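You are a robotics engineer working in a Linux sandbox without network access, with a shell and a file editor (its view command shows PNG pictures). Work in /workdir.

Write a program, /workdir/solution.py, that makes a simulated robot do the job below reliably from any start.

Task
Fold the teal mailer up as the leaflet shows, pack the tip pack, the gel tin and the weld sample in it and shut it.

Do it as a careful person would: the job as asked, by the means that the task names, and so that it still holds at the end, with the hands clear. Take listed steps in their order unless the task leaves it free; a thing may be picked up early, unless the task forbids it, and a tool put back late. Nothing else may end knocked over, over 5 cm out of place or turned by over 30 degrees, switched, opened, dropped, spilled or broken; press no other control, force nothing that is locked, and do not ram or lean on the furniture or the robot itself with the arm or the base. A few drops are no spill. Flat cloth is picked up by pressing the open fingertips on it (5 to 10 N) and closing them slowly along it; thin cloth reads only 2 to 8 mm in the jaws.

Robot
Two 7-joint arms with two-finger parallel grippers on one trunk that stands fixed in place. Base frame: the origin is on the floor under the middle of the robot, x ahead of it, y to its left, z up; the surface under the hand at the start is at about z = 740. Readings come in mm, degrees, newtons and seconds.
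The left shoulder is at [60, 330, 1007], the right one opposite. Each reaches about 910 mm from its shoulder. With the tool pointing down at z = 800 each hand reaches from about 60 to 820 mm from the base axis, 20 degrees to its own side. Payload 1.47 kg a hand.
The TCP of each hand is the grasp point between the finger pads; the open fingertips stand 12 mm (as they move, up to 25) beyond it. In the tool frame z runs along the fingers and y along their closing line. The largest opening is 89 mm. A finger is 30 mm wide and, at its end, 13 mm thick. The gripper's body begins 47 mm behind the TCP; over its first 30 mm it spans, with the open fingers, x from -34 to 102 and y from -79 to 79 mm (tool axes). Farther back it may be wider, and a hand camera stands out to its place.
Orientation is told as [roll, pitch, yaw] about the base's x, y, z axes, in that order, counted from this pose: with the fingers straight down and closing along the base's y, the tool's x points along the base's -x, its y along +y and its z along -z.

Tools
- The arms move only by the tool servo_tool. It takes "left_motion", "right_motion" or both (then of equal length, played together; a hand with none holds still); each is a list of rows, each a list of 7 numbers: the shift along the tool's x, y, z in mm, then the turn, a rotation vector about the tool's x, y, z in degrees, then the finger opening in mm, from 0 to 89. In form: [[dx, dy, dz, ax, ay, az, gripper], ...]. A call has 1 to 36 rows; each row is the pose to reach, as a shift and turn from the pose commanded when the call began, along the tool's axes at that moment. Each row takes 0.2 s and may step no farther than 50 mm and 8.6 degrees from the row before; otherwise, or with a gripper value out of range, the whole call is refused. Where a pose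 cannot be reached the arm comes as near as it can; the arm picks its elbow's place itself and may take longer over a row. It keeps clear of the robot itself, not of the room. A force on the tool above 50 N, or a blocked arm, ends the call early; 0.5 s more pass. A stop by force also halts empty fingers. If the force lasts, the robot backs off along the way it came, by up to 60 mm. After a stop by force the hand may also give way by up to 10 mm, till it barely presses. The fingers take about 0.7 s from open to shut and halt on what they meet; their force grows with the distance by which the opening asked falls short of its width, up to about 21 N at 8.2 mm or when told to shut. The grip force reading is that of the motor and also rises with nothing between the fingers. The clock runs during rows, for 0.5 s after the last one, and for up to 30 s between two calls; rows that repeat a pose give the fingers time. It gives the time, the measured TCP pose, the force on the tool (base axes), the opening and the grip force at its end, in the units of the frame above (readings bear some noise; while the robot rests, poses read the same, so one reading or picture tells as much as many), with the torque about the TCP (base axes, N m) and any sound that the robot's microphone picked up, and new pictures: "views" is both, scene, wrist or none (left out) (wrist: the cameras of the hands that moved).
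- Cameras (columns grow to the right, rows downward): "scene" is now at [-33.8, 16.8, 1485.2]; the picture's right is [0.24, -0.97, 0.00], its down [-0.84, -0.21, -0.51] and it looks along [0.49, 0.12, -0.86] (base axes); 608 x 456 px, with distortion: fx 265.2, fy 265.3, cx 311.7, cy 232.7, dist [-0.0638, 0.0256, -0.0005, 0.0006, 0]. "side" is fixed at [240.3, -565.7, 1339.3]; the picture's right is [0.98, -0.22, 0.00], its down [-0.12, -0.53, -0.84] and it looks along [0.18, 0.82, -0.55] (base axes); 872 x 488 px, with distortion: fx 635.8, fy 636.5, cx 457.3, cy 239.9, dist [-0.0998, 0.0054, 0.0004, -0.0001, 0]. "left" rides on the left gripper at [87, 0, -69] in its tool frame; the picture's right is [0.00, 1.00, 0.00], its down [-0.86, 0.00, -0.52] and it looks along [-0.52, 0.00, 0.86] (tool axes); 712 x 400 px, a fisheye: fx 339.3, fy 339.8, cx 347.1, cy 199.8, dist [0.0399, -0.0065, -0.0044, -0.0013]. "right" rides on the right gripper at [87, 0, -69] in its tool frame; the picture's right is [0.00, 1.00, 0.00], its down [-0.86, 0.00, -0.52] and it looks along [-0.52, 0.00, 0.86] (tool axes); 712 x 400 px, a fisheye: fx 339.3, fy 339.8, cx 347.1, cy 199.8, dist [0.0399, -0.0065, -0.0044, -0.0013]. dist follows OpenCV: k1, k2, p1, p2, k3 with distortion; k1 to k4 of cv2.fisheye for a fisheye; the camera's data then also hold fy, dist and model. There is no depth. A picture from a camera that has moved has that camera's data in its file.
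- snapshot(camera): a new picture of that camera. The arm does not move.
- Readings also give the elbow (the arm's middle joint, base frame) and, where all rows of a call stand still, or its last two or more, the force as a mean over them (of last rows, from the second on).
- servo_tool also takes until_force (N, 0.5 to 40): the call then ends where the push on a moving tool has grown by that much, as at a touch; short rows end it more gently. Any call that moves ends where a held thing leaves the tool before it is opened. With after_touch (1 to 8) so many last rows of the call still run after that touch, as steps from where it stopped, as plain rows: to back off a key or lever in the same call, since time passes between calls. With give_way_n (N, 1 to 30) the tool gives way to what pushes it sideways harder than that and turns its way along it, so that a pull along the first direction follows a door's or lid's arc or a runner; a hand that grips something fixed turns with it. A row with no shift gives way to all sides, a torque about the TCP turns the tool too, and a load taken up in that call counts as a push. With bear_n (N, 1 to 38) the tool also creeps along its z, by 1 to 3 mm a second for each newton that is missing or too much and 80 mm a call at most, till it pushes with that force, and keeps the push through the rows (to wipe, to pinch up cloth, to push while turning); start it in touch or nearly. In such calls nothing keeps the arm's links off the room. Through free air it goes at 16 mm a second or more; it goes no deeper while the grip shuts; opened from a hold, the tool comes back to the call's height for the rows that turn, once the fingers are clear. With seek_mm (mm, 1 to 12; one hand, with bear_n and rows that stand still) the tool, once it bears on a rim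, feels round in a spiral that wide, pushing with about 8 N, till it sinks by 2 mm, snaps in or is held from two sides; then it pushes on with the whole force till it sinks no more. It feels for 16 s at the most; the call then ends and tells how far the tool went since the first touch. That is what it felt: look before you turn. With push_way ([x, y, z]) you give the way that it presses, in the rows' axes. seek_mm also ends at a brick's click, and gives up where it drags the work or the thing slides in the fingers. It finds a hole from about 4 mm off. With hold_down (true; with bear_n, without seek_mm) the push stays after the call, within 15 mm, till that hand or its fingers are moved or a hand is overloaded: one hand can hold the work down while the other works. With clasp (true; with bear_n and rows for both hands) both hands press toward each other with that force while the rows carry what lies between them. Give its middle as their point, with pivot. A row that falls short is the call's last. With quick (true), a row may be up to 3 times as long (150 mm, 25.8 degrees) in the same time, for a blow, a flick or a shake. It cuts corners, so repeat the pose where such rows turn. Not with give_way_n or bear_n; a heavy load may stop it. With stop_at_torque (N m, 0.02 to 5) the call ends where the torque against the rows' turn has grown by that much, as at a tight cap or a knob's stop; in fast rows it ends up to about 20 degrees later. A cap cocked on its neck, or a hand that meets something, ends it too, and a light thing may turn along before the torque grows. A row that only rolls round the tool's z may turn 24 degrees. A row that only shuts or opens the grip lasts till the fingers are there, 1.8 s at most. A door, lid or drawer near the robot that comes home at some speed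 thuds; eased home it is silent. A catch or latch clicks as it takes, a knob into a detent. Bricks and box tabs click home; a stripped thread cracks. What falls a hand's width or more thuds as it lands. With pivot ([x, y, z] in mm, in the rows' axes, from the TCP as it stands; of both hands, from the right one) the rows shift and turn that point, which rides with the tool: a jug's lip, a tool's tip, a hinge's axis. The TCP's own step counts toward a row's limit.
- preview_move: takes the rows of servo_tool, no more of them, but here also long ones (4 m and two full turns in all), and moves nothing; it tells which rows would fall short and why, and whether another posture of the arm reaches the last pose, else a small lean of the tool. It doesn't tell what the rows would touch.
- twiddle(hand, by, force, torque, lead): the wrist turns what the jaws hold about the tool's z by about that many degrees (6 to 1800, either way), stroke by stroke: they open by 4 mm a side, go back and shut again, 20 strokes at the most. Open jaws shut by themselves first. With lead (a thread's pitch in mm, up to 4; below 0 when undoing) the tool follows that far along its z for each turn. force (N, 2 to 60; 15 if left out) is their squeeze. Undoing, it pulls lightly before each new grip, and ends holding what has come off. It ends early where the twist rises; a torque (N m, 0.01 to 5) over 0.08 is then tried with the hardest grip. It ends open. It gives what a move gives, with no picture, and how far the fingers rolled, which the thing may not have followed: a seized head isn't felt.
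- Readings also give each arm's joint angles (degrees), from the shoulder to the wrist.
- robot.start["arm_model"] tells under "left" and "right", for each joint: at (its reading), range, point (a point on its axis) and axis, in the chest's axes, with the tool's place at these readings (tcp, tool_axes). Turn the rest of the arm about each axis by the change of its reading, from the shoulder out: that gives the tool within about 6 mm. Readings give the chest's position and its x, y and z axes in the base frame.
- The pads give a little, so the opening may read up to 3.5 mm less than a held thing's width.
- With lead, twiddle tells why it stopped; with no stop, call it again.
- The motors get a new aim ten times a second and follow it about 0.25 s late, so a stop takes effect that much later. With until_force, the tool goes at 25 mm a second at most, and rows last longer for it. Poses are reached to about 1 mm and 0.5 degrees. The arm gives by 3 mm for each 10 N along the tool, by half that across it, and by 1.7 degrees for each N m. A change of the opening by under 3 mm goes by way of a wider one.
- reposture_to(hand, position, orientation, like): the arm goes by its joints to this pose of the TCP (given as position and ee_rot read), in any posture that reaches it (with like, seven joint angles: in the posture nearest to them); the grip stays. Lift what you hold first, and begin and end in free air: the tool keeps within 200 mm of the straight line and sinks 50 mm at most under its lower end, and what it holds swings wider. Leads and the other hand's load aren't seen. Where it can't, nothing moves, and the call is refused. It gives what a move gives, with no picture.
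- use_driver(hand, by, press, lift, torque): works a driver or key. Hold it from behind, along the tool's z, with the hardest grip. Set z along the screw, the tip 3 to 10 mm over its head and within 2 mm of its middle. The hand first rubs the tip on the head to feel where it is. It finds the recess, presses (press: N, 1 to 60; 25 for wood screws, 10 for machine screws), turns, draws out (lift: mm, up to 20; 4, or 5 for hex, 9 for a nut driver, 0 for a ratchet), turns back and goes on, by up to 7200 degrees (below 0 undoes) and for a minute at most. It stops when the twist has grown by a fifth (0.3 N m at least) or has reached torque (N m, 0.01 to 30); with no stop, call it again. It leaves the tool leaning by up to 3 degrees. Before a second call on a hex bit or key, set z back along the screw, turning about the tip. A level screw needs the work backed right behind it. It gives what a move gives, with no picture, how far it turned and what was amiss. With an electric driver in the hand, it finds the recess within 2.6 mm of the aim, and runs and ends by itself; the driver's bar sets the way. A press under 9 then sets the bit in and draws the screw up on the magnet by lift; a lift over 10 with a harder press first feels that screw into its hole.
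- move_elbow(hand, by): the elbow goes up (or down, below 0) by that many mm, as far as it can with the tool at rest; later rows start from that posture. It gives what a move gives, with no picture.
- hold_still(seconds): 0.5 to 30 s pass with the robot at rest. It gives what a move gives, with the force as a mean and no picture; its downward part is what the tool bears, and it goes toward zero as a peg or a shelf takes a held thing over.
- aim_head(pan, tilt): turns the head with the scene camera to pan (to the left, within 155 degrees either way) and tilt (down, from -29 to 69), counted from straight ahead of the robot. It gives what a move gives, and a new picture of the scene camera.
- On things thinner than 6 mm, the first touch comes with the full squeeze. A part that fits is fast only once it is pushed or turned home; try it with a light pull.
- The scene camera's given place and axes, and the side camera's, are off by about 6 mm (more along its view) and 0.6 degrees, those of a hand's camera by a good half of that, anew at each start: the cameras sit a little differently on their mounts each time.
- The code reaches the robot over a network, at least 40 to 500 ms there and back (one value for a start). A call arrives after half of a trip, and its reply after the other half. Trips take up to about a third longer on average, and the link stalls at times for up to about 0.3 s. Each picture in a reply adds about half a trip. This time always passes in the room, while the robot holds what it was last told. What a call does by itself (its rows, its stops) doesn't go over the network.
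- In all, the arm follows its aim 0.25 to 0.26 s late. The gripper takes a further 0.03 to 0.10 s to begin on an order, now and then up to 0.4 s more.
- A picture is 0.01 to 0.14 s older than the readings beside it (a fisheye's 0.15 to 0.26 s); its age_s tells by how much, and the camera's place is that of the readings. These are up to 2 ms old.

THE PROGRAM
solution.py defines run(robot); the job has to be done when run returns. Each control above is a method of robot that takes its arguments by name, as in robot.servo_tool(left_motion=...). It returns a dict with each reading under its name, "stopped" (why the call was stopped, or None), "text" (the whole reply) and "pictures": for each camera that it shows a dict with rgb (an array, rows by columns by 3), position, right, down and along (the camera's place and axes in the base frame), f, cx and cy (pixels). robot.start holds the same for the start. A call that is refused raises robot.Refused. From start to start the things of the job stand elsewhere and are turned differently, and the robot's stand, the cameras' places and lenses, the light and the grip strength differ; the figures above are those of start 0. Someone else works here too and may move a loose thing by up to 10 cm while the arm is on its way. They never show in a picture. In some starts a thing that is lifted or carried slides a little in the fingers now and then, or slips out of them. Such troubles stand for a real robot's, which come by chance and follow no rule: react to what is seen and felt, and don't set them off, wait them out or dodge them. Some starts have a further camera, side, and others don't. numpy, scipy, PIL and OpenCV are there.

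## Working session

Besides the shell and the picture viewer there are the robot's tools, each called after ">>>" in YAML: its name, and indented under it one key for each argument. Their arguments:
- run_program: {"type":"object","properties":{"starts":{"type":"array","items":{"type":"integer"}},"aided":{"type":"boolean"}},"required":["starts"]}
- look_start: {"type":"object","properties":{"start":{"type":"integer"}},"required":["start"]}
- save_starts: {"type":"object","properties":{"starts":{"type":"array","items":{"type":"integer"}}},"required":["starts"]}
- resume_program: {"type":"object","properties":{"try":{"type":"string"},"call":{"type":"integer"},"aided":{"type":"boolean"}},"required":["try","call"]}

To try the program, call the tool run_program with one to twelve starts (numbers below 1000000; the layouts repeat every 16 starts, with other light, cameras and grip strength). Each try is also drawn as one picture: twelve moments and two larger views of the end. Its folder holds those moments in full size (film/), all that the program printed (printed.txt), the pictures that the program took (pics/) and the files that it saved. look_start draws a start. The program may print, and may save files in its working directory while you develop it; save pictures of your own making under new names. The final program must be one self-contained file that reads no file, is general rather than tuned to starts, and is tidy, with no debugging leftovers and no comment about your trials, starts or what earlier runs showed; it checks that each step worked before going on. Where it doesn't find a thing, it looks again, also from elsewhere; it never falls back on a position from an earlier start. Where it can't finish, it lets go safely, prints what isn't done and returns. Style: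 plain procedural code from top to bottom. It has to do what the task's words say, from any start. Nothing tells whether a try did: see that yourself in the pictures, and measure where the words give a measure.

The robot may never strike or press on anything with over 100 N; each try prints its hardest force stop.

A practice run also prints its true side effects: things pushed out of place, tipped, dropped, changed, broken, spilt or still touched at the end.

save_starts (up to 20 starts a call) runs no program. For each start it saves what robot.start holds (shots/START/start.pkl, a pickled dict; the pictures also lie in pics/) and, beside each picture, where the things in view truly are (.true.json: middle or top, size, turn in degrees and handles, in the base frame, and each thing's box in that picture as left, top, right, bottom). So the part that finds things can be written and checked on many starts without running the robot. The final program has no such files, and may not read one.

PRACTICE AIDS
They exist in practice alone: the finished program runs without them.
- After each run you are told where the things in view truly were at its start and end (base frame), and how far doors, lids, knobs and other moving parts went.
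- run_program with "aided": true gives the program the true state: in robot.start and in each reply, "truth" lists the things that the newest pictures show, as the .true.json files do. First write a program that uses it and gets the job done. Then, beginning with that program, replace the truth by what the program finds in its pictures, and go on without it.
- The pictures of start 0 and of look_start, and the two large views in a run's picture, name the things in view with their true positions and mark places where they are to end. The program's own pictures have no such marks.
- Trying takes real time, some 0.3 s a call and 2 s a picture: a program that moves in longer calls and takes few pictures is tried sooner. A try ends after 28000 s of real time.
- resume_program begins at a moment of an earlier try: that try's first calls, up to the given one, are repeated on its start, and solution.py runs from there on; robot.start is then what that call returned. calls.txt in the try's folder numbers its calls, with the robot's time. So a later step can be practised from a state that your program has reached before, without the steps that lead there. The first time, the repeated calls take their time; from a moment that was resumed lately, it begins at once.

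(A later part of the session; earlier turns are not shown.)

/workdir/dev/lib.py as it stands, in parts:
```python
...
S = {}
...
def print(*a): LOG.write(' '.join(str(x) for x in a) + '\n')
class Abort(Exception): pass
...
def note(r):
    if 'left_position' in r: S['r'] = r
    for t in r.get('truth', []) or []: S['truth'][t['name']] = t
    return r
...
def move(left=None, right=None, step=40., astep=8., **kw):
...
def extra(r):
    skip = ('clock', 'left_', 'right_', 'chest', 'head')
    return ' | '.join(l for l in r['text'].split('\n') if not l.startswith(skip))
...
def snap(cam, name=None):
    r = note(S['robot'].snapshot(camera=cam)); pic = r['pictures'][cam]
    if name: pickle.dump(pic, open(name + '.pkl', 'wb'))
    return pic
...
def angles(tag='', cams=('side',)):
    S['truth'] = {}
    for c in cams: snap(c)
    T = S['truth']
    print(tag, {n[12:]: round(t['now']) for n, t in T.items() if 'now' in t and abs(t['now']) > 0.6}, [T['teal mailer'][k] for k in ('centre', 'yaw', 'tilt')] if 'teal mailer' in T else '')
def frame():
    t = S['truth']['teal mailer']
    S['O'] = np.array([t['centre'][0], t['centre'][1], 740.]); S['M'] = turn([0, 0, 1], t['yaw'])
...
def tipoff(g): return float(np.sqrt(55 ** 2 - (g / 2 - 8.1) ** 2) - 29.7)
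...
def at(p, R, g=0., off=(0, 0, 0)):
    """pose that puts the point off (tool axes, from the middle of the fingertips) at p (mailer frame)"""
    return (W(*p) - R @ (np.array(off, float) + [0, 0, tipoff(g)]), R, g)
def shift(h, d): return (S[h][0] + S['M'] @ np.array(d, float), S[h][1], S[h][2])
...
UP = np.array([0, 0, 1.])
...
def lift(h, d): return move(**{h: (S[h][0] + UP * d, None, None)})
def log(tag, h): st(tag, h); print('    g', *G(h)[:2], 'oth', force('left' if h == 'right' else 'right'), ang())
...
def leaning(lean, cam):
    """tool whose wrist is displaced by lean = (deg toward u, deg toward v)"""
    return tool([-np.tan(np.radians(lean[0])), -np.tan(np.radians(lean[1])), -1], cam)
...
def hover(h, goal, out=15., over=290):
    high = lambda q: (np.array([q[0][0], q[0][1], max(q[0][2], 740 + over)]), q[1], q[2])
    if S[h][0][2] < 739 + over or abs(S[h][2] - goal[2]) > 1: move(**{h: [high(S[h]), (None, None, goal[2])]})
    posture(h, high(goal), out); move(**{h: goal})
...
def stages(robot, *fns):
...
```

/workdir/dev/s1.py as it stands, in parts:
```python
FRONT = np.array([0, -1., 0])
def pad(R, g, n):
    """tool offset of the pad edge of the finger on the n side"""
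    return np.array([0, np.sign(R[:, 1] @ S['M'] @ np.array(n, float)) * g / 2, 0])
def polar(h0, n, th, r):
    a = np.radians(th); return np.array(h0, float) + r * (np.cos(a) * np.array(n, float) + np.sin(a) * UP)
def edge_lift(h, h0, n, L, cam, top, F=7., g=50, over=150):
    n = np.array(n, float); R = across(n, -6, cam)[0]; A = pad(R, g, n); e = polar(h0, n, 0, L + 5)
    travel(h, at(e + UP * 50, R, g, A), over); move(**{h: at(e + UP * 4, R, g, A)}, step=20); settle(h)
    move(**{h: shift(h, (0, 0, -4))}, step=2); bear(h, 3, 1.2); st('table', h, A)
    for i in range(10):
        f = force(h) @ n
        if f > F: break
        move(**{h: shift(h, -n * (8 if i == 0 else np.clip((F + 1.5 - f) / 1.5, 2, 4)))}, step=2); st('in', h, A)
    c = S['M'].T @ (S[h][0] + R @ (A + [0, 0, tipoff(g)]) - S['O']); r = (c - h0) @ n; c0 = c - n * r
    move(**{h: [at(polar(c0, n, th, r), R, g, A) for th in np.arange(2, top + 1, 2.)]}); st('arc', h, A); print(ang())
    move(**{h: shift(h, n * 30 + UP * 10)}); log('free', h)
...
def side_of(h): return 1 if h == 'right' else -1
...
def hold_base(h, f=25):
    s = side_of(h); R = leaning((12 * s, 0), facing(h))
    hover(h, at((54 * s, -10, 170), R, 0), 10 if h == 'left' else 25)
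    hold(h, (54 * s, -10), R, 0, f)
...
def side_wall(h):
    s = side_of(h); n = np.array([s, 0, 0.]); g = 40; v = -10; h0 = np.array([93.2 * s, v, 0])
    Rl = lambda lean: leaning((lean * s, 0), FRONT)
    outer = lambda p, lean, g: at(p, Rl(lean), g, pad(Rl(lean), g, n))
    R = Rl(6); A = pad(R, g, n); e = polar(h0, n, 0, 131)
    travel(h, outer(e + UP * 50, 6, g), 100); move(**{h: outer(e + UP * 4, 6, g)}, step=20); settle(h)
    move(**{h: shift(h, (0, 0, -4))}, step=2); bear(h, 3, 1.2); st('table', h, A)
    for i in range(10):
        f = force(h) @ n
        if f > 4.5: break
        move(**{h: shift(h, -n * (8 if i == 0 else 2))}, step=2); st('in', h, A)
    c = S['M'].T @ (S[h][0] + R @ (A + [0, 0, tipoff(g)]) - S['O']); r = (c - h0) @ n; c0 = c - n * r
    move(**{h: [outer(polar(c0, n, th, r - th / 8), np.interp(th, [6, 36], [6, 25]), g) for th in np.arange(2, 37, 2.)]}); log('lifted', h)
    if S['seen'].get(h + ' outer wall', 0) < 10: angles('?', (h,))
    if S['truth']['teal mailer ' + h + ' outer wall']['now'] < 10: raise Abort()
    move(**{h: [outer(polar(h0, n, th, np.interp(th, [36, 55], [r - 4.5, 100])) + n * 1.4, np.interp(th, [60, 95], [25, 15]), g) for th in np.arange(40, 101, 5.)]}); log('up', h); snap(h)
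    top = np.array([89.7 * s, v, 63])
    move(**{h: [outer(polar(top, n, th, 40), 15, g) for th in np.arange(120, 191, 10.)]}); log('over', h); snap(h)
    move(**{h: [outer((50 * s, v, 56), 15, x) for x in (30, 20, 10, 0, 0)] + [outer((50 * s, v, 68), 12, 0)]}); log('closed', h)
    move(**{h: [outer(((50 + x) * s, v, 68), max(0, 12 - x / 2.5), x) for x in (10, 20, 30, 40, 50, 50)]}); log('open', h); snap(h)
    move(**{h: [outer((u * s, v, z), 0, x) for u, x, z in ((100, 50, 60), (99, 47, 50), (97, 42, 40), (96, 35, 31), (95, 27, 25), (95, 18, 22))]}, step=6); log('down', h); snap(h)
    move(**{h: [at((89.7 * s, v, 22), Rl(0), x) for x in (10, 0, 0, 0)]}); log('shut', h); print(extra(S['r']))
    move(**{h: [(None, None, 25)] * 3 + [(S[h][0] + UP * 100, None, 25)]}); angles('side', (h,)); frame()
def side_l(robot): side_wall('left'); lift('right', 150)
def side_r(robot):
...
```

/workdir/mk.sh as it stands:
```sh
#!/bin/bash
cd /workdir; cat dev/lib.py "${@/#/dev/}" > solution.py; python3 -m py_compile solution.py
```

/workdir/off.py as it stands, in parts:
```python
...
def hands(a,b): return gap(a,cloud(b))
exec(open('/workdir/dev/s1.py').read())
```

View /workdir/v.png

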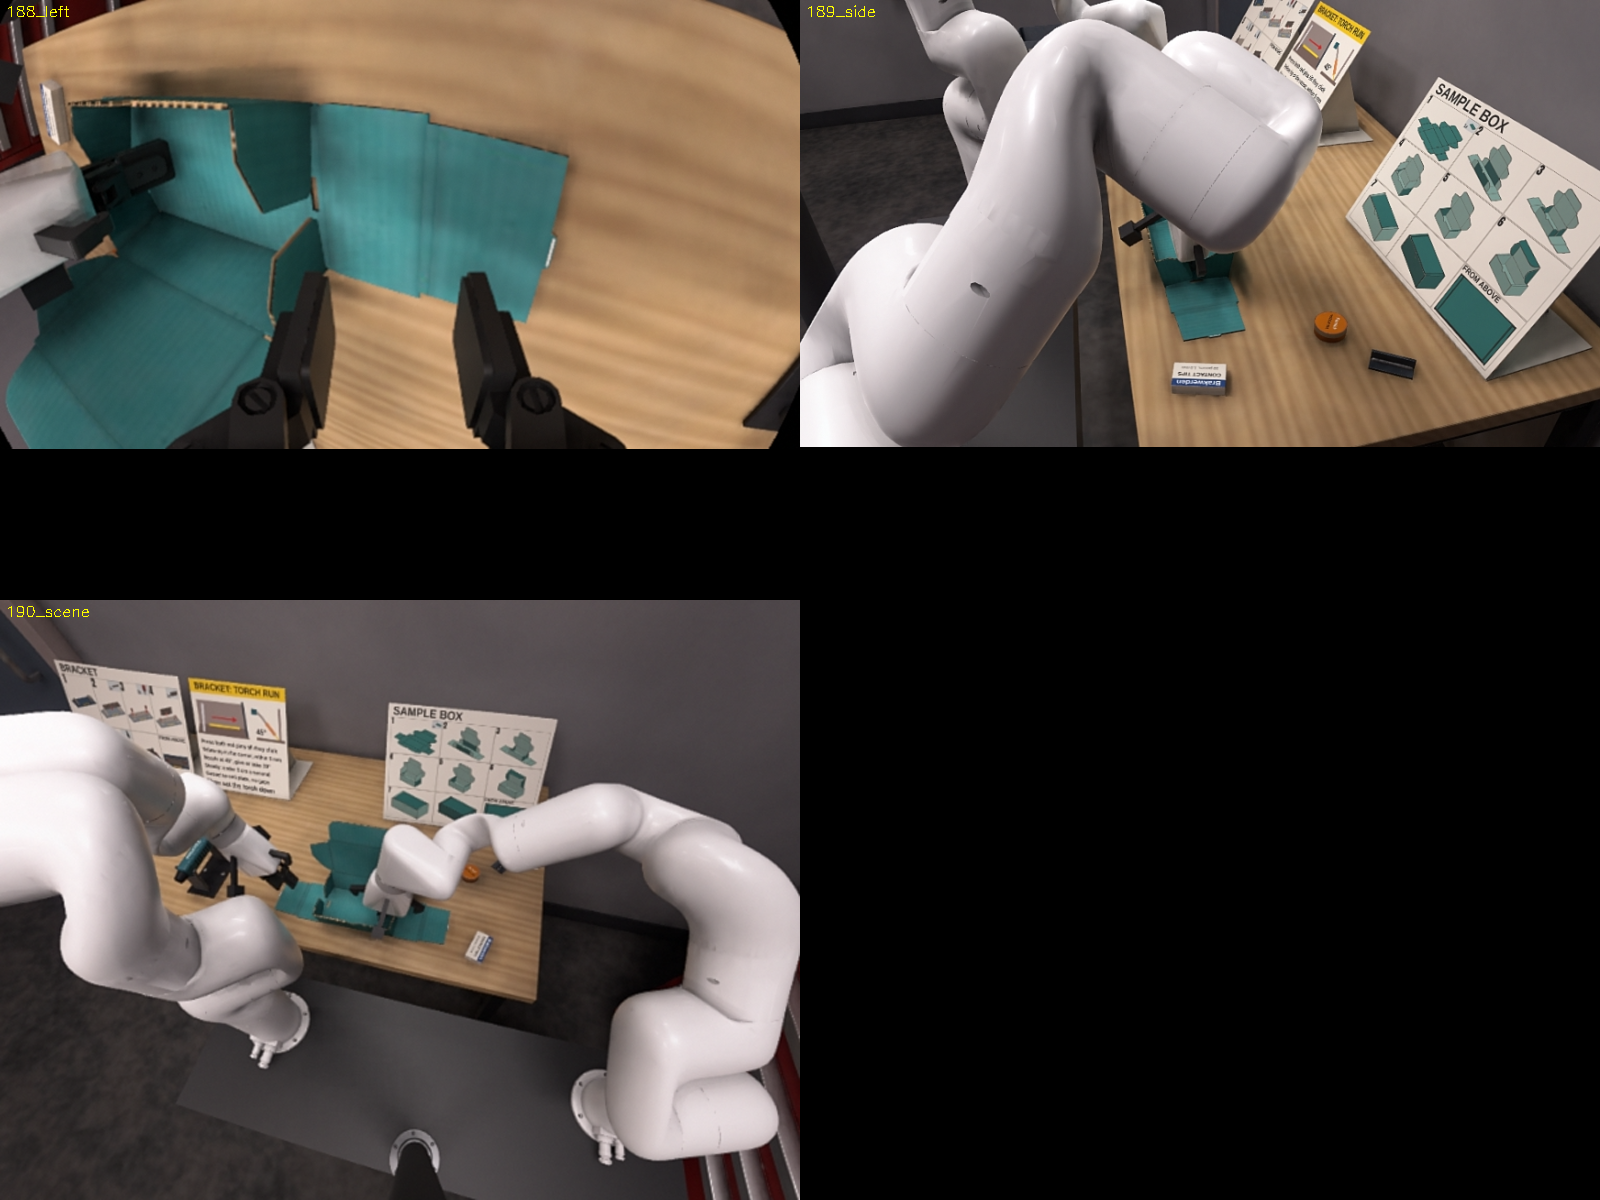

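```bash
cd /workdir && python3 - <<'E'
s=open('dev/s1.py').read()
a=s.index("    c = S['M'].T @ (S[h][0] + R @ (A + [0, 0, tipoff(g)]) - S['O']); r = (c - h0) @ n; c0 = c - n * r\n    move(**{h: [outer(polar(c0")
b=s.index("    top = np.array([89.7")
s=s[:a]+'''    c = S['M'].T @ (S[h][0] + R @ (A + [0, 0, tipoff(g)]) - S['O']); r = (c - h0) @ n - 60; c0 = c - n * r
    for a in (0, 12, 24):
        move(**{h: [outer(polar(c0, n, th, r), 6, g) for th in np.arange(a + 3, a + 13, 3.)]}); log('lifted', h)
    for u, z, lean in ((190, 34, 15), (170, 34, 25), (150, 36, 25), (120, 40, 25), (94, 45, 15)):
        move(**{h: outer((u * s, v, z), lean, g)}, step=8); log('up', h)
    snap(h)
    if S['truth']['teal mailer ' + h + ' outer wall']['now'] < 10: raise Abort()
    move(**{h: outer((94 * s, v, 98), 15, g)}, step=8); log('high', h)
'''+s[b:]
open('dev/s1.py','w').write(s)
E
cat > dev/m.py <<'E'
def main(robot): stages(robot, first, second, carry, front, back, ears_r, ears_l, side_l)
E
./mk.sh s1.py m.py && ./rs 31 ears_l
```

```text
try 031_start0 call (0.0, 138)
```

>>> resume_program:
  try: "031_start0"
  call: 138
  aided: true

```text
start 0: the program ran to its end; ended at 331 s after 19 calls; force stops 0; side effects: sample box is still touched; picture: runs/033_start0/film.png
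truly, at the start (base frame, mm): teal mailer middle [403.0, 233.0, 741.0], turned -86.0 degrees; tip pack middle [325.0, -50.0, 748.0], turned 165.0 degrees; teal mailer inside top [407.0, 234.0, 743.0], turned -86.0 degrees; gel tin middle [529.0, 3.0, 749.0], turned -124.0 degrees; weld sample middle [588.0, -79.0, 749.0], turned 147.0 degrees; teal mailer right inner wall middle [416.0, 48.0, 741.0], turned to -0.0 degrees (shut 90.0, open 0.0); teal mailer right wall top middle [414.0, 79.0, 741.0], turned to -0.0 degrees (shut 90.0, open 0.0); teal mailer right outer wall middle [412.0, 111.0, 741.0], turned to -0.0 degrees (shut 90.0, open 0.0); teal mailer right back ear middle [490.0, 127.0, 741.0], turned to 0.0 degrees (shut 90.0, open 0.0); teal mailer back wall middle [483.0, 239.0, 741.0], turned to -0.0 degrees (shut 90.0, open 0.0); teal mailer left back ear middle [474.0, 351.0, 741.0], turned to 0.0 degrees (shut 90.0, open 0.0); teal mailer left outer wall middle [394.0, 356.0, 741.0], turned to -0.0 degrees (shut 90.0, open 0.0); teal mailer right front ear middle [332.0, 116.0, 741.0], turned to -0.0 degrees (shut 90.0, open 0.0); teal mailer lid middle [562.0, 245.0, 741.0], turned to -0.0 degrees (shut 90.0, open 0.0); teal mailer left wall top middle [392.0, 388.0, 741.0], turned to -0.0 degrees (shut 90.0, open 0.0); teal mailer front wall middle [323.0, 228.0, 741.0], turned to 0.0 degrees (shut 90.0, open 0.0)
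truly, at the end (base frame, mm): teal mailer middle [361.0, 240.0, 741.0], turned -90.0 degrees; tip pack middle [325.0, -50.0, 748.0], turned 165.0 degrees; teal mailer inside top [365.0, 240.0, 743.0], turned -90.0 degrees; gel tin middle [529.0, 3.0, 749.0], turned -124.0 degrees; weld sample middle [588.0, -79.0, 749.0], turned 147.0 degrees; teal mailer left front ear middle [325.0, 332.0, 773.0], turned to 85.5 degrees (shut 90.0, open 0.0); teal mailer right front ear middle [325.0, 148.0, 773.0], turned to 85.6 degrees (shut 90.0, open 0.0); teal mailer right back ear middle [396.0, 148.0, 773.0], turned to 82.8 degrees (shut 90.0, open 0.0); teal mailer left back ear middle [395.0, 332.0, 773.0], turned to 85.7 degrees (shut 90.0, open 0.0); teal mailer right outer wall middle [361.0, 118.0, 742.0], turned to 0.1 degrees (shut 90.0, open 0.0); teal mailer front wall middle [303.0, 240.0, 769.0], turned to 76.9 degrees (shut 90.0, open 0.0); teal mailer left outer wall middle [361.0, 363.0, 742.0], turned to 0.2 degrees (shut 90.0, open 0.0); teal mailer back wall middle [418.0, 240.0, 770.0], turned to 79.7 degrees (shut 90.0, open 0.0); teal mailer left lid wing middle [431.0, 343.0, 848.0], turned to 0.1 degrees (shut 90.0, open 0.0); teal mailer left inner wall middle [360.0, 410.0, 768.0], turned to 62.6 degrees (shut 90.0, open 0.0); teal mailer left wall top middle [360.0, 395.0, 742.0], turned to 3.0 degrees (shut 90.0, open 0.0)
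truly, parts that move: teal mailer right inner wall turns from 90 (shut) to 0 (open) degrees: -0 at the start, -0 to -0 on the way, -0 at the end; teal mailer right wall top turns from 90 (shut) to 0 (open) degrees: -0 at the start, -0.3 to -0 on the way, -0.3 at the end; teal mailer right outer wall turns from 90 (shut) to 0 (open) degrees: -0 at the start, -0 to 0.1 on the way, 0.1 at the end; teal mailer right back ear turns from 90 (shut) to 0 (open) degrees: 0 at the start, 0 to 82.9 on the way, 82.8 at the end; teal mailer back wall turns from 90 (shut) to 0 (open) degrees: -0 at the start, -0 to 79.7 on the way, 79.7 at the end; teal mailer left back ear turns from 90 (shut) to 0 (open) degrees: 0 at the start, 0 to 85.8 on the way, 85.7 at the end; teal mailer left outer wall turns from 90 (shut) to 0 (open) degrees: -0 at the start, -0.2 to 1.6 on the way, 0.2 at the end; teal mailer right front ear turns from 90 (shut) to 0 (open) degrees: -0 at the start, -0 to 85.6 on the way, 85.6 at the end
```

```bash
cd /workdir && ./lg 1
```

```text
== /workdir/runs/033_start0
table L tip [-224.3 -9.8 0.9] F [ 0.7 -0.6 4. ] q [-42 -2 18 159 14 26 144] sw0 
in L tip [-216. -9.2 0.7] F [-1.6 0.3 2. ] q [-41 -3 18 160 15 26 145] sw0 
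in L tip [-215.7 -9.1 0.6] F [-5.3 0.5 4. ] q [-41 -3 18 160 15 25 145] sw0 
lifted L tip [-194.3 -9.4 14.4] F [-5.2 0.7 0.1] q [-41 -6 18 160 15 28 145] sw-1 
 g 41.8 2.7 oth [ 2.9 -0.4 19.6] ({L inner:4, L top:4}, [359, 246, 741], -89, 0])
lifted L tip [-190.8 -9.4 27. ] F [-6.2 -0.3 0.7] q [-40 -9 18 160 16 32 145] sw-2 
 g 41.8 2.6 oth [ 1.6 -0. 19.4] ({L inner:10, L top:10, L outer:1}, [359, 246, 741], -89, 0])
lifted L tip [-185.2 -9.2 38.3] F [-6.9 -0.4 1.8] q [-40 -12 19 160 17 34 146] sw-3 
 g 41.9 3.2 oth [ 2.5 -1.2 20.1] ({L inner:15, L top:16}, [359, 246, 741], -89, 0])
up L tip [-178.8 -7.1 45.8] F [-13.2 -1.8 10.5] q [-39 -10 14 157 24 41 137] sw-2 
 g 42.6 6.8 oth [ 3.4 -0.5 20.6] ({L inner:29, L top:12, L outer:0}, [360, 245, 741], -89, 0])
up L tip [-166.4 -3.1 55.4] F [-19.9 -3.8 22.2] q [-39 -8 10 153 30 48 129] sw-1 
 g 43.7 8.5 oth [ 7.5 -2. 23.2] ({L inner:52, L top:1}, [361, 240, 741], -90, 0])
up L tip [-131.8 -8.6 45.7] F [-0.2 2.3 3.2] q [-37 -8 12 156 34 48 129] sw-1 
 g 42.8 0.1 oth [ 6.8 -0.6 21.2] ({L inner:92, L top:10}, [361, 240, 741], -90, 0])
up L tip [-102.8 -10.1 49.2] F [0.8 1.1 2.6] q [-34 -11 15 158 37 48 132] sw-2 
 g 41.0 0.0 oth [ 6.5 -0.2 21.3] ({L inner:118}, [361, 240, 741], -90, 0])
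up L tip [-75.6 -9.8 51.6] F [-0.7 0.5 -0.7] q [-32 -19 26 162 36 42 145] sw-8 
 g 40.1 0.1 oth [ 5.9 -0.3 21.3] ({L inner:63, L top:3}, [361, 240, 741], -90, 0])
ABORT
 L tip [-75.6 -9.8 51.6] F [-0.7 0.5 -0.7] q [-32 -19 26 162 36 42 145] sw-8 
 R tip [54.8 -4.3 2.7] F [ 5.9 -0.3 21.3] q [ 20 44 42 107 -38 33 -100] sw27 
abort {L fr ear:86, R fr ear:86, R bk ear:83, L bk ear:86, fr:77, bk:80, L inner:63, L top:3} [361, 240, 741], -90, 0]
```

```bash
cd /workdir && python3 - <<'E'
s=open('dev/s1.py').read()
a=s.index("    for a in (0, 12, 24):")
b=s.index("    snap(h)\n    if S['truth']['teal mailer ' + h + ' outer wall']")
s=s[:a]+'''    for a in (0, 33):
        move(**{h: [outer(polar(c0, n, th, r), 6 + th / 6, g) for th in np.arange(a + 3, a + 34, 3.)]}); log('lifted', h)
    note(S['robot'].hold_still(seconds=2))
    move(**{h: [outer(polar(c0, n, 62, r + 8), 17, g), outer(polar(c0, n, 45, r + 14), 18, g), outer(polar(c0, n, 25, r + 14), 20, g), outer((222 * s, v, 8), 20, g)]}, step=10); log('released', h); snap(h)
    for u, z, lean in ((205, 10, 20), (190, 16, 20), (175, 24, 20), (160, 33, 20), (140, 43, 20), (120, 50, 20), (95, 54, 15)):
        move(**{h: outer((u * s, v, z), lean, g)}, step=8); log('up', h)
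'''+s[b:]
open('dev/s1.py','w').write(s)
E
./mk.sh s1.py m.py && ./rs 31 ears_l
```

```text
try 031_start0 call (0.0, 138)
```

>>> resume_program:
  try: "031_start0"
  call: 138
  aided: true

```text
start 0: the program ran to its end; ended at 360 s after 34 calls; force stops 0; side effects: none; picture: runs/034_start0/film.png
truly, at the start (base frame, mm): teal mailer middle [403.0, 233.0, 741.0], turned -86.0 degrees; tip pack middle [325.0, -50.0, 748.0], turned 165.0 degrees; teal mailer inside top [407.0, 234.0, 743.0], turned -86.0 degrees; gel tin middle [529.0, 3.0, 749.0], turned -124.0 degrees; weld sample middle [588.0, -79.0, 749.0], turned 147.0 degrees; teal mailer right inner wall middle [416.0, 48.0, 741.0], turned to -0.0 degrees (shut 90.0, open 0.0); teal mailer right wall top middle [414.0, 79.0, 741.0], turned to -0.0 degrees (shut 90.0, open 0.0); teal mailer right outer wall middle [412.0, 111.0, 741.0], turned to -0.0 degrees (shut 90.0, open 0.0); teal mailer right back ear middle [490.0, 127.0, 741.0], turned to 0.0 degrees (shut 90.0, open 0.0); teal mailer back wall middle [483.0, 239.0, 741.0], turned to -0.0 degrees (shut 90.0, open 0.0); teal mailer left back ear middle [474.0, 351.0, 741.0], turned to 0.0 degrees (shut 90.0, open 0.0); teal mailer left outer wall middle [394.0, 356.0, 741.0], turned to -0.0 degrees (shut 90.0, open 0.0); teal mailer right front ear middle [332.0, 116.0, 741.0], turned to -0.0 degrees (shut 90.0, open 0.0); teal mailer lid middle [562.0, 245.0, 741.0], turned to -0.0 degrees (shut 90.0, open 0.0); teal mailer left wall top middle [392.0, 388.0, 741.0], turned to -0.0 degrees (shut 90.0, open 0.0); teal mailer front wall middle [323.0, 228.0, 741.0], turned to 0.0 degrees (shut 90.0, open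 0.0)
truly, at the end (base frame, mm): teal mailer middle [358.0, 244.0, 741.0], turned -89.0 degrees; tip pack middle [325.0, -50.0, 748.0], turned 165.0 degrees; teal mailer inside top [362.0, 244.0, 743.0], turned -89.0 degrees; gel tin middle [529.0, 3.0, 749.0], turned -124.0 degrees; weld sample middle [588.0, -79.0, 749.0], turned 147.0 degrees; teal mailer left lid wing middle [426.0, 349.0, 848.0], turned to 0.1 degrees (shut 90.0, open 0.0); teal mailer right lid wing middle [430.0, 143.0, 848.0], turned to 0.3 degrees (shut 90.0, open 0.0); teal mailer tuck flap middle [443.0, 246.0, 922.0], turned to -5.8 degrees (shut 90.0, open 0.0); teal mailer lid middle [428.0, 246.0, 848.0], turned to 1.0 degrees (shut 90.0, open 0.0); teal mailer left front ear middle [321.0, 335.0, 773.0], turned to 85.6 degrees (shut 90.0, open 0.0); teal mailer left back ear middle [391.0, 337.0, 773.0], turned to 85.7 degrees (shut 90.0, open 0.0); teal mailer left inner wall middle [355.0, 408.0, 780.0], turned to 60.4 degrees (shut 90.0, open 0.0); teal mailer right front ear middle [324.0, 152.0, 773.0], turned to 85.6 degrees (shut 90.0, open 0.0); teal mailer right back ear middle [395.0, 152.0, 773.0], turned to 82.9 degrees (shut 90.0, open 0.0); teal mailer left outer wall middle [356.0, 367.0, 746.0], turned to 9.3 degrees (shut 90.0, open 0.0); teal mailer left wall top middle [355.0, 398.0, 752.0], turned to 6.2 degrees (shut 90.0, open 0.0)
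truly, parts that move: teal mailer right inner wall turns from 90 (shut) to 0 (open) degrees: -0 at the start, -0 to -0 on the way, -0 at the end; teal mailer right wall top turns from 90 (shut) to 0 (open) degrees: -0 at the start, -0.3 to -0 on the way, -0.3 at the end; teal mailer right outer wall turns from 90 (shut) to 0 (open) degrees: -0 at the start, -0 to 0.1 on the way, 0.1 at the end; teal mailer right back ear turns from 90 (shut) to 0 (open) degrees: 0 at the start, 0 to 82.9 on the way, 82.9 at the end; teal mailer back wall turns from 90 (shut) to 0 (open) degrees: -0 at the start, -0 to 79.7 on the way, 79.7 at the end; teal mailer left back ear turns from 90 (shut) to 0 (open) degrees: 0 at the start, 0 to 85.8 on the way, 85.7 at the end; teal mailer left outer wall turns from 90 (shut) to 0 (open) degrees: -0 at the start, -0.1 to 26.9 on the way, 9.3 at the end; teal mailer right front ear turns from 90 (shut) to 0 (open) degrees: -0 at the start, -0 to 85.6 on the way, 85.6 at the end
```

```bash
cd /workdir && ./lg 1
```

```text
== /workdir/runs/034_start0
table L tip [-224.3 -9.8 0.9] F [ 0.7 -0.6 4. ] q [-42 -2 18 159 14 26 144] sw0 
in L tip [-216. -9.2 0.7] F [-1.6 0.3 2. ] q [-41 -3 18 160 15 26 145] sw0 
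in L tip [-215.6 -9.1 0.6] F [-5.4 0.5 4. ] q [-41 -3 18 160 15 25 145] sw0 
lifted L tip [-186.4 -9.1 37.1] F [-5.4 0.4 1.6] q [-40 -9 16 158 21 37 138] sw-2 
 g 41.9 3.0 oth [ 3.8 -1.1 20.6] ({L inner:16, L top:15}, [359, 246, 741], -89, 0])
lifted L tip [-161.5 -8.9 62.3] F [-3.6 -0.9 5.4] q [-39 -14 14 156 26 46 136] sw-3 
 g 41.7 1.7 oth [ 1.8 -0.4 20.6] ({L inner:50}, [359, 246, 741], -89, 0])
released L tip [-203.6 -8.2 15.4] F [-0.1 0.8 -0.5] q [-42 1 10 152 26 41 126] sw0 
 g 40.5 0.0 oth [ 2.9 -0.5 20.2] ({L inner:24, L top:4}, [359, 246, 741], -89, 0])
up L tip [-186.7 -9.5 17.8] F [ 0.6 0.1 -0.7] q [-41 -1 11 154 28 40 128] sw0 
 g 40.5 0.1 oth [ 2.6 -1.3 20.6] ({}, [359, 246, 741], -89, 0])
up L tip [-171.6 -10. 24. ] F [-0.3 -0.4 -1.1] q [-39 -3 12 155 29 41 129] sw0 
 g 40.5 0.1 oth [ 1.9 -0.7 20. ] ({L inner:33, L top:8, L outer:3}, [359, 246, 741], -89, 0])
up L tip [-155.8 -9.4 31.2] F [-0.3 -0.3 -0.7] q [-38 -6 13 156 30 42 131] sw-1 
 g 41.1 0.3 oth [ 2.6 -0.1 20.7] ({L inner:41, L top:12, L outer:7}, [359, 246, 741], -89, 0])
up L tip [-143.4 -9.1 40.6] F [-3.7 0.9 0.7] q [-37 -9 14 157 31 43 133] sw-2 
 g 41.4 1.8 oth [ 2.2 -0.7 20.4] ({L inner:45, L top:14, L outer:12}, [359, 246, 741], -89, 0])
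up L tip [-123.1 -9. 52.2] F [-3.7 0.4 2.1] q [-39 -13 20 158 33 46 135] sw-4 
 g 41.4 1.9 oth [ 1.7 -0.5 19.9] ({L inner:75, L top:21, L outer:23}, [359, 246, 741], -89, 0])
up L tip [-102.2 -9.3 57.6] F [-2. 0.3 1.1] q [-36 -16 21 159 35 46 138] sw-5 
 g 40.8 0.2 oth [ 2.4 -0.4 20.5] ({L inner:105, L top:17}, [359, 246, 741], -89, 0])
up L tip [-77. -9.5 58.9] F [-2.2 0.1 0.5] q [-33 -20 27 162 35 44 146] sw-9 
 g 40.8 0.7 oth [ 2.1 -0.9 19.6] ({L inner:116, L outer:26}, [359, 246, 741], -89, 0])
high L tip [-76.1 -9.9 103.4] F [-0.3 -0.7 -0.1] q [-33 -28 24 159 33 55 148] sw-12 
 g 40.4 0.0 oth [ 1.8 0.3 19.4] ({L inner:60}, [359, 246, 741], -89, 0])
over L tip [-31.3 -9.1 61.9] F [ 0.1 0.3 -0.3] q [-28 -22 31 162 40 43 151] sw-11 
 g 40.4 0.0 oth [ 1.7 -0.2 19.3] ({L outer:9}, [359, 246, 741], -89, 0])
closed L tip [-51. -9.1 67.9] F [ 0.5 -0. 0.4] q [-30 -24 31 162 36 45 153] sw-12 
 g 0.0 17.1 oth [ 0.8 -0.6 20.1] ({}, [359, 246, 741], -89, 0])
open L tip [-74.9 -9. 68.7] F [-0.2 0.3 0.2] q [-33 -27 40 163 26 41 164] sw-17 
 g 49.9 0.1 oth [ 3.5 -0.6 20. ] ({}, [359, 246, 741], -89, 0])
down L tip [-86.4 -8.9 22.5] F [ 0.2 -0.1 -0.8] q [-38 -16 43 165 23 29 164] sw-10 
 g 18.3 0.1 oth [ 0.9 -0.3 20.2] ({L top:6}, [359, 246, 741], -89, 0])
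shut L tip [-90.1 -9.2 23.3] F [0.2 1.1 3.2] q [-38 -16 43 165 23 29 164] sw-10 
 g 2.9 18.0 oth [ 1.8 -0.7 20. ] ({L fr ear:90}, [359, 246, 741], -89, 0])
L joints allow a turn about the tools z of:[360, -20]
side {R fr ear:86, R bk ear:83, fr:77, bk:80, L fr ear:86, L bk ear:86, lid:1} [359, 246, 741], -89, 0]
== checkpoint side_l 360.2
```

```bash
cd /workdir && python3 - <<'E'
s=open('dev/s1.py').read()
a=s.index("    for u, z, lean in ((205, 10, 20)")
b=s.index("    top = np.array([89.7")
s=s[:a]+'''    move(**{h: [outer((u * s, v, z), 20, g) for u, z in ((203, 8), (192, 20), (182, 31), (172, 37), (166, 39))]}, step=8); log('scooped', h)
    move(**{h: [outer((166 * s, v, 39), 20, x) for x in (30, 20, 10, 3)] + [(None, None, 0)] * 3}); log('grasped', h)
    held = lambda th, lean, g=0: outer(polar(polar(h0 + UP * 1.35, n, th, 58), n, 90 - lean, 33) + n * 1.4, lean, g)
    move(**{h: [held(th, np.interp(th, [10, 90], [20, 5])) for th in np.arange(10, 51, 5.)]}); log('half', h)
    move(**{h: [held(th, np.interp(th, [10, 90], [20, 5])) for th in np.arange(55, 96, 5.)]}); log('up', h)
    note(S['robot'].hold_still(seconds=4)); snap(h)
    if S['truth']['teal mailer ' + h + ' outer wall']['now'] < 40: raise Abort()
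    move(**{h: [held(95, 5 + x / 4, x) for x in (10, 20, 30, 40, 40)]}); log('opened', h)
'''+s[b:]
open('dev/s1.py','w').write(s)
E
./mk.sh s1.py m.py && ./rs 31 ears_l
```

```text
try 031_start0 call (0.0, 138)
```

>>> resume_program:
  try: "031_start0"
  call: 138
  aided: true

```text
start 0: the program ran to its end; ended at 383 s after 34 calls; force stops 0; side effects: none; picture: runs/035_start0/film.png
truly, at the start (base frame, mm): teal mailer middle [403.0, 233.0, 741.0], turned -86.0 degrees; tip pack middle [325.0, -50.0, 748.0], turned 165.0 degrees; teal mailer inside top [407.0, 234.0, 743.0], turned -86.0 degrees; gel tin middle [529.0, 3.0, 749.0], turned -124.0 degrees; weld sample middle [588.0, -79.0, 749.0], turned 147.0 degrees; teal mailer right inner wall middle [416.0, 48.0, 741.0], turned to -0.0 degrees (shut 90.0, open 0.0); teal mailer right wall top middle [414.0, 79.0, 741.0], turned to -0.0 degrees (shut 90.0, open 0.0); teal mailer right outer wall middle [412.0, 111.0, 741.0], turned to -0.0 degrees (shut 90.0, open 0.0); teal mailer right back ear middle [490.0, 127.0, 741.0], turned to 0.0 degrees (shut 90.0, open 0.0); teal mailer back wall middle [483.0, 239.0, 741.0], turned to -0.0 degrees (shut 90.0, open 0.0); teal mailer left back ear middle [474.0, 351.0, 741.0], turned to 0.0 degrees (shut 90.0, open 0.0); teal mailer left outer wall middle [394.0, 356.0, 741.0], turned to -0.0 degrees (shut 90.0, open 0.0); teal mailer right front ear middle [332.0, 116.0, 741.0], turned to -0.0 degrees (shut 90.0, open 0.0); teal mailer lid middle [562.0, 245.0, 741.0], turned to -0.0 degrees (shut 90.0, open 0.0); teal mailer left wall top middle [392.0, 388.0, 741.0], turned to -0.0 degrees (shut 90.0, open 0.0); teal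 mailer front wall middle [323.0, 228.0, 741.0], turned to 0.0 degrees (shut 90.0, open 0.0)
truly, at the end (base frame, mm): teal mailer middle [360.0, 246.0, 741.0], turned -89.0 degrees; tip pack middle [325.0, -50.0, 748.0], turned 165.0 degrees; teal mailer inside top [364.0, 247.0, 743.0], turned -89.0 degrees; gel tin middle [529.0, 3.0, 749.0], turned -124.0 degrees; weld sample middle [588.0, -79.0, 749.0], turned 147.0 degrees; teal mailer left inner wall middle [358.0, 374.0, 814.0], turned to 66.7 degrees (shut 90.0, open 0.0); teal mailer left lid wing middle [420.0, 351.0, 849.0], turned to 0.1 degrees (shut 90.0, open 0.0); teal mailer tuck flap middle [432.0, 248.0, 923.0], turned to -5.8 degrees (shut 90.0, open 0.0); teal mailer right lid wing middle [424.0, 145.0, 849.0], turned to 0.3 degrees (shut 90.0, open 0.0); teal mailer left wall top middle [358.0, 383.0, 785.0], turned to 1.4 degrees (shut 90.0, open 0.0); teal mailer left front ear middle [321.0, 337.0, 774.0], turned to 85.6 degrees (shut 90.0, open 0.0); teal mailer lid middle [422.0, 248.0, 849.0], turned to 1.0 degrees (shut 90.0, open 0.0); teal mailer left back ear middle [391.0, 340.0, 771.0], turned to 81.9 degrees (shut 90.0, open 0.0); teal mailer left outer wall middle [358.0, 360.0, 762.0], turned to 45.4 degrees (shut 90.0, open 0.0); teal mailer right front ear middle [324.0, 154.0, 774.0], turned to 85.5 degrees (shut 90.0, open 0.0); teal mailer right back ear middle [394.0, 154.0, 771.0], turned to 82.9 degrees (shut 90.0, open 0.0)
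truly, parts that move: teal mailer right inner wall turns from 90 (shut) to 0 (open) degrees: -0 at the start, -0 to -0 on the way, -0 at the end; teal mailer right wall top turns from 90 (shut) to 0 (open) degrees: -0 at the start, -0.3 to -0 on the way, -0.3 at the end; teal mailer right outer wall turns from 90 (shut) to 0 (open) degrees: -0 at the start, -0 to 0.1 on the way, 0 at the end; teal mailer right back ear turns from 90 (shut) to 0 (open) degrees: 0 at the start, 0 to 82.9 on the way, 82.9 at the end; teal mailer back wall turns from 90 (shut) to 0 (open) degrees: -0 at the start, -0 to 85.1 on the way, 83.8 at the end; teal mailer left back ear turns from 90 (shut) to 0 (open) degrees: 0 at the start, 0 to 91.9 on the way, 81.9 at the end; teal mailer left outer wall turns from 90 (shut) to 0 (open) degrees: -0 at the start, -0.1 to 90.7 on the way, 45.4 at the end; teal mailer right front ear turns from 90 (shut) to 0 (open) degrees: -0 at the start, -0 to 85.6 on the way, 85.5 at the end
```

```bash
cd /workdir && ./lg 1 | tail -n +9
```

```text
 g 41.2 2.0 oth [ 2.5 -0.2 20.7] ({L inner:58, L top:8}, [359, 246, 741], -89, 0])
released L tip [-204.9 -9.8 15. ] F [ 0.8 0.6 -0.3] q [-42 1 10 152 26 41 126] sw0 
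 g 40.5 0.0 oth [ 2.4 0.4 20.7] ({L inner:30, L top:0}, [359, 246, 741], -89, 0])
scooped L tip [-148.3 -9.6 45.9] F [-3.3 0.2 -0.4] q [-37 -10 14 157 30 45 133] sw-2 
 g 40.6 0.6 oth [ 2.8 -0.7 20.8] ({L inner:53, L top:9, L outer:9}, [359, 246, 741], -89, 0])
grasped L tip [-165.3 -9.5 40.5] F [-1.6 0.4 0.5] q [-39 -7 12 155 28 44 131] sw-1 
 g 3.0 4.9 oth [ 3.1 -0.8 20.4] ({L inner:50, L outer:12}, [359, 246, 741], -89, 0])
half L tip [-140.2 -10.1 77.8] F [-0.3 0.6 -2.4] q [-39 -21 21 158 26 48 143] sw-7 
 g 3.0 4.4 oth [ 1.4 -0.4 19.8] ({L inner:26, L top:2, L outer:50}, [359, 246, 741], -89, 0])
up L tip [-93.8 -9.5 93.6] F [-1.9 0. -2.4] q [-34 -30 30 161 26 49 156] sw-16 
 g 3.5 4.6 oth [ 1.6 0.3 20. ] ({L inner:-1, L top:-3, L outer:91, L fr ear:91, L bk ear:92}, [359, 246, 741], -89, 0])
opened L tip [-79.1 -9.8 97. ] F [-0.9 0.8 -0.5] q [-32 -27 24 160 32 53 148] sw-11 
 g 40.1 0.6 oth [ 1.7 -0.9 20.1] ({L inner:19, L top:2, L fr ear:87, L outer:81, L bk ear:87}, [359, 246, 741], -89, 0])
over L tip [-32.7 -8.6 61.9] F [0.7 0.9 2.3] q [-27 -22 30 162 39 43 152] sw-11 
 g 39.4 0.1 oth [ 1.1 0.4 19.2] ({L inner:99, L top:14, L fr ear:92, L outer:91, L bk ear:92}, [359, 246, 741], -89, 0])
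closed L tip [-50.5 -8.9 69.3] F [-0.6 -0.2 0.2] q [-29 -24 30 162 35 45 153] sw-12 
 g 0.0 15.5 oth [ 1.6 0.5 19.6] ({L inner:90, L top:7, L fr ear:87, L outer:82, L bk ear:88}, [359, 246, 741], -89, 0])
open L tip [-75.7 -9.2 68.8] F [-0. -0.7 0.9] q [-33 -27 39 163 25 41 165] sw-17 
 g 49.5 0.6 oth [ 1.9 -0.1 21.3] ({L inner:100, L fr ear:86, L bk ear:86, L outer:45}, [359, 246, 741], -89, 0])
down L tip [-85. -6.1 24.5] F [4.1 2.5 5.4] q [-37 -16 42 164 22 29 165] sw-10 
 g 34.6 7.0 oth [ 1.1 -0.3 18.5] ({L inner:111, L outer:51, L fr ear:127, L bk ear:82, fr:74, bk:84}, [359, 246, 741], -89, 0])
shut L tip [-90.2 -7.2 24.4] F [0.5 1.8 5.1] q [-37 -16 41 165 22 29 164] sw-10 
 g 33.6 5.1 oth [ 1. -0.3 19.8] ({L inner:112, L outer:45, L fr ear:122}, [359, 247, 741], -89, 0])
L joints allow a turn about the tools z of:[360, -20]
 !! L err 56.3 1.0 stopped in row 6 (L hand):the held thing L the tool; 
side {R fr ear:86, R bk ear:83, fr:74, L inner:67, bk:84, L top:1, L fr ear:86} [360, 247, 741], -89, 0]
== checkpoint side_l 382.6
```

```bash
cd /workdir && python3 - <<'E'
s=open('dev/s1.py').read()
a=s.index("    move(**{h: [held(95, 5 + x / 4, x)")
b=s.index("def side_l(robot)")
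s=s[:a]+'''    move(**{h: [held(th, np.interp(th, [50, 90], [15, 5])) for th in np.arange(90, 54, -5.)] + [(None, None, 16)] * 3}); log('opened', h)
    move(**{h: [shift(h, (13 * s, 0, 50)), shift(h, (55 * s, 0, 50))]}); log('off', h); snap(h)
def side_over(h):
    s = side_of(h); n = np.array([s, 0, 0.]); v = -10
    Rl = lambda lean: leaning((lean * s, 0), FRONT)
    outer = lambda p, lean, g: at(p, Rl(lean), g, pad(Rl(lean), g, n))
    inner = lambda p, lean, g: at(p, Rl(lean), g, pad(Rl(lean), g, -n))
    move(**{h: [inner((190 * s, v, 125), 15, 10), inner((185 * s, v, 82), 15, 10), inner((150 * s, v, 88), 20, 30), inner((105 * s, v, 96), 20, 50)]}, step=15); log('upright', h)
    top = np.array([89.7 * s, v, 63])
    move(**{h: [inner(polar(top, n, th, 36), 20, 55) for th in np.arange(90, 171, 10.)]}); log('over', h); snap(h)
    for u, z, lean, g in ((97, 45, 20, 47), (97, 38, 12, 43), (97, 32, 5, 35), (96, 29, 0, 24)):
        move(**{h: outer((u * s, v, z), lean, g)}, step=5, astep=3); log('down', h)
    move(**{h: [at((89.7 * s, v, 28), Rl(0), x) for x in (14, 5, 0, 0, 0)]}); log('shut', h); print(extra(S['r']))
    move(**{h: [(None, None, 25)] * 3 + [(S[h][0] + UP * 100, None, 25)]}); angles('side', (h,)); frame()
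def over_l(robot): side_over('left'); lift('right', 150)
def over_r(robot): side_over('right'); lift('left', 150)
def side_l(robot): side_wall('left')
def side_r(robot):
    hover('right', at((220, 0, 200), leaning((0, 0), FRONT), 40), 25); hold_base('left'); side_wall('right')
'''
open('dev/s1.py','w').write(s)
E
cat > dev/m.py <<'E'
def main(robot): stages(robot, first, second, carry, front, back, ears_r, ears_l, side_l, over_l)
E
./mk.sh s1.py m.py && ./rs 31 ears_l
```

```text
try 031_start0 call (0.0, 138)
```

>>> resume_program:
  try: "031_start0"
  call: 138
  aided: true

```text
start 0: the program ran to its end; ended at 376 s after 36 calls; force stops 0; side effects: none; picture: runs/036_start0/film.png
truly, at the start (base frame, mm): teal mailer middle [403.0, 233.0, 741.0], turned -86.0 degrees; tip pack middle [325.0, -50.0, 748.0], turned 165.0 degrees; teal mailer inside top [407.0, 234.0, 743.0], turned -86.0 degrees; gel tin middle [529.0, 3.0, 749.0], turned -124.0 degrees; weld sample middle [588.0, -79.0, 749.0], turned 147.0 degrees; teal mailer right inner wall middle [416.0, 48.0, 741.0], turned to -0.0 degrees (shut 90.0, open 0.0); teal mailer right wall top middle [414.0, 79.0, 741.0], turned to -0.0 degrees (shut 90.0, open 0.0); teal mailer right outer wall middle [412.0, 111.0, 741.0], turned to -0.0 degrees (shut 90.0, open 0.0); teal mailer right back ear middle [490.0, 127.0, 741.0], turned to 0.0 degrees (shut 90.0, open 0.0); teal mailer back wall middle [483.0, 239.0, 741.0], turned to -0.0 degrees (shut 90.0, open 0.0); teal mailer left back ear middle [474.0, 351.0, 741.0], turned to 0.0 degrees (shut 90.0, open 0.0); teal mailer left outer wall middle [394.0, 356.0, 741.0], turned to -0.0 degrees (shut 90.0, open 0.0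); teal mailer right front ear middle [332.0, 116.0, 741.0], turned to -0.0 degrees (shut 90.0, open 0.0); teal mailer lid middle [562.0, 245.0, 741.0], turned to -0.0 degrees (shut 90.0, open 0.0); teal mailer left wall top middle [392.0, 388.0, 741.0], turned to -0.0 degrees (shut 90.0, open 0.0); teal mailer front wall middle [323.0, 228.0, 741.0], turned to 0.0 degrees (shut 90.0, open 0.0)
truly, at the end (base frame, mm): teal mailer middle [359.0, 247.0, 741.0], turned -89.0 degrees; tip pack middle [325.0, -50.0, 748.0], turned 165.0 degrees; teal mailer inside top [363.0, 247.0, 743.0], turned -89.0 degrees; gel tin middle [529.0, 3.0, 749.0], turned -124.0 degrees; weld sample middle [588.0, -79.0, 749.0], turned 147.0 degrees; teal mailer left inner wall middle [357.0, 356.0, 811.0], turned to 70.5 degrees (shut 90.0, open 0.0); teal mailer left lid wing middle [427.0, 351.0, 848.0], turned to 0.1 degrees (shut 90.0, open 0.0); teal mailer right lid wing middle [430.0, 145.0, 848.0], turned to 0.3 degrees (shut 90.0, open 0.0); teal mailer tuck flap middle [443.0, 248.0, 922.0], turned to -5.8 degrees (shut 90.0, open 0.0); teal mailer left wall top middle [357.0, 377.0, 790.0], turned to 20.2 degrees (shut 90.0, open 0.0); teal mailer lid middle [429.0, 248.0, 848.0], turned to 1.0 degrees (shut 90.0, open 0.0); teal mailer left front ear middle [322.0, 338.0, 773.0], turned to 85.6 degrees (shut 90.0, open 0.0); teal mailer left back ear middle [392.0, 339.0, 773.0], turned to 85.8 degrees (shut 90.0, open 0.0); teal mailer left outer wall middle [357.0, 358.0, 764.0], turned to 51.4 degrees (shut 90.0, open 0.0); teal mailer right front ear middle [324.0, 154.0, 773.0], turned to 85.6 degrees (shut 90.0, open 0.0); teal mailer right back ear middle [395.0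, 154.0, 773.0], turned to 82.9 degrees (shut 90.0, open 0.0)
truly, parts that move: teal mailer right inner wall turns from 90 (shut) to 0 (open) degrees: -0 at the start, -0 to 0.2 on the way, 0.2 at the end; teal mailer right wall top turns from 90 (shut) to 0 (open) degrees: -0 at the start, -0.3 to -0 on the way, -0.3 at the end; teal mailer right outer wall turns from 90 (shut) to 0 (open) degrees: -0 at the start, -0 to 0.2 on the way, 0.2 at the end; teal mailer right back ear turns from 90 (shut) to 0 (open) degrees: 0 at the start, 0 to 82.9 on the way, 82.9 at the end; teal mailer back wall turns from 90 (shut) to 0 (open) degrees: -0 at the start, -0 to 79.7 on the way, 79.7 at the end; teal mailer left back ear turns from 90 (shut) to 0 (open) degrees: 0 at the start, 0 to 97.9 on the way, 85.8 at the end; teal mailer left outer wall turns from 90 (shut) to 0 (open) degrees: -0 at the start, -0.1 to 91.7 on the way, 51.4 at the end; teal mailer right front ear turns from 90 (shut) to 0 (open) degrees: -0 at the start, -0 to 85.6 on the way, 85.6 at the end
```

```bash
cd /workdir && ./lg 1 | tail -n +17
```

```text
 g 3.2 5.3 oth [ 2.1 0.1 20. ] ({L inner:27, L top:2, L outer:50}, [359, 246, 741], -89, 0])
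up L tip [-94.3 -9.3 93.8] F [-2.5 -1. 1.8] q [-34 -30 31 161 26 49 156] sw-16 
 g 3.2 5.4 oth [ 1.4 0.4 19.9] ({L inner:0, L top:-4, L outer:91, L fr ear:91, L bk ear:91}, [359, 246, 741], -89, 0])
opened L tip [-135.8 -8.9 80. ] F [ 0.3 -0.8 -0.1] q [-39 -21 20 158 27 49 142] sw-7 
 g 15.8 0.1 oth [ 2.9 -0.1 20. ] ({L inner:18, L top:2, L outer:53, L fr ear:86, L bk ear:86}, [359, 246, 741], -89, 0])
off L tip [-191.8 -9.6 132.2] F [-0.8 -1.5 0.2] q [-44 -22 14 150 20 60 138] sw-6 
 g 15.8 0.1 oth [ 2.2 -0.9 20. ] ({}, [359, 246, 741], -89, 0])
== checkpoint side_l 356.9
upR L tip [-129.2 -9. 88. ] F [-0.6 0.8 -0.1] q [-38 -19 17 156 30 53 138] sw-5 
 g 49.2 0.0 oth [ 1.4 1.6 18.9] ({L inner:22, L top:3, L outer:80, L bk ear:87}, [359, 246, 741], -89, 0])
over L tip [-80.2 -9.4 61.5] F [0.4 0.9 2.2] q [-32 -18 22 161 38 46 140] sw-6 
 g 55.8 0.5 oth [ 0.8 -0.3 19.8] ({L top:15, L inner:67, L outer:92, L fr ear:96, L bk ear:98}, [359, 246, 741], -89, 0])
down L tip [-74.8 -9.1 54.1] F [ 0.6 -0.9 1.7] q [-32 -16 22 161 39 44 140] sw-6 
 g 47.6 0.5 oth [ 1.9 0.6 19.3] ({L inner:82, L outer:90, L fr ear:90, L bk ear:90}, [359, 246, 741], -89, 0])
down L tip [-76.4 -8.5 43.1] F [ 1. -0.1 1.7] q [-31 -17 28 163 34 38 149] sw-8 
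 g 42.9 0.2 oth [ 2.3 -0. 20.8] ({L top:14, L inner:105, L outer:89}, [359, 246, 741], -89, 0])
down L tip [-78.9 -8.8 34.9] F [3.3 0.6 1.3] q [-32 -17 34 164 28 33 158] sw-9 
 g 35.6 1.8 oth [ 2.2 -0.4 19.6] ({L top:10, L inner:124}, [359, 246, 741], -89, 0])
down L tip [-82.4 -8.9 30.7] F [4.7 1.4 0. ] q [-34 -18 39 165 22 31 165] sw-11 
 g 25.6 3.1 oth [ 0.3 0.1 17.9] ({L top:19, L inner:130, L outer:90}, [359, 246, 741], -89, 0])
shut L tip [-89.5 -8.5 29. ] F [1.7 0.6 3. ] q [-35 -17 39 165 21 30 165] sw-10 
 g 15.5 11.8 oth [-1.7 0.3 18.2] ({L top:43, L inner:124}, [359, 249, 741], -89, 0])
L joints allow a turn about the tools z of:[360, -30]
side {R fr ear:86, R bk ear:83, fr:78, bk:80, L inner:71, L top:20, L fr ear:86} [359, 249, 741], -89, 0]
== checkpoint over_l 375.7
```

```bash
cd /workdir && python3 - <<'E'
s=open('dev/s1.py').read()
a=s.index("    move(**{h: [inner((190 * s, v, 125), 15, 10)")
b=s.index("    for u, z, lean, g in ((97, 45")
s=s[:a]+'''    move(**{h: [inner((190 * s, v, 125), 15, 10), inner((185 * s, v, 72), 15, 10), inner((150 * s, v, 70), 20, 30), inner((125 * s, v, 72), 20, 40), inner((101 * s, v, 74), 20, 50)]}, step=15); log('upright', h)
    for u, z in ((95, 73), (88, 68), (82, 61), (80, 59)):
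        move(**{h: inner((u * s, v, z), 20, 55)}, step=3); log('break', h)
    note(S['robot'].hold_still(seconds=2))
    move(**{h: inner((55 * s, v, 62), 20, 55)}, step=6); log('over', h)
'''+s[b:]
s=s.replace("""log('shut', h); print(extra(S['r']))
""","""log('shut', h); print(extra(S['r']))
    move(**{h: shift(h, (0, 0, -4))}, step=2); log('tug', h); print(extra(S['r']))
""")
open('dev/s1.py','w').write(s)
E
./mk.sh s1.py m.py && ./rs 36 side_l
```

```text
try 036_start0 call (0.0, 162)
```

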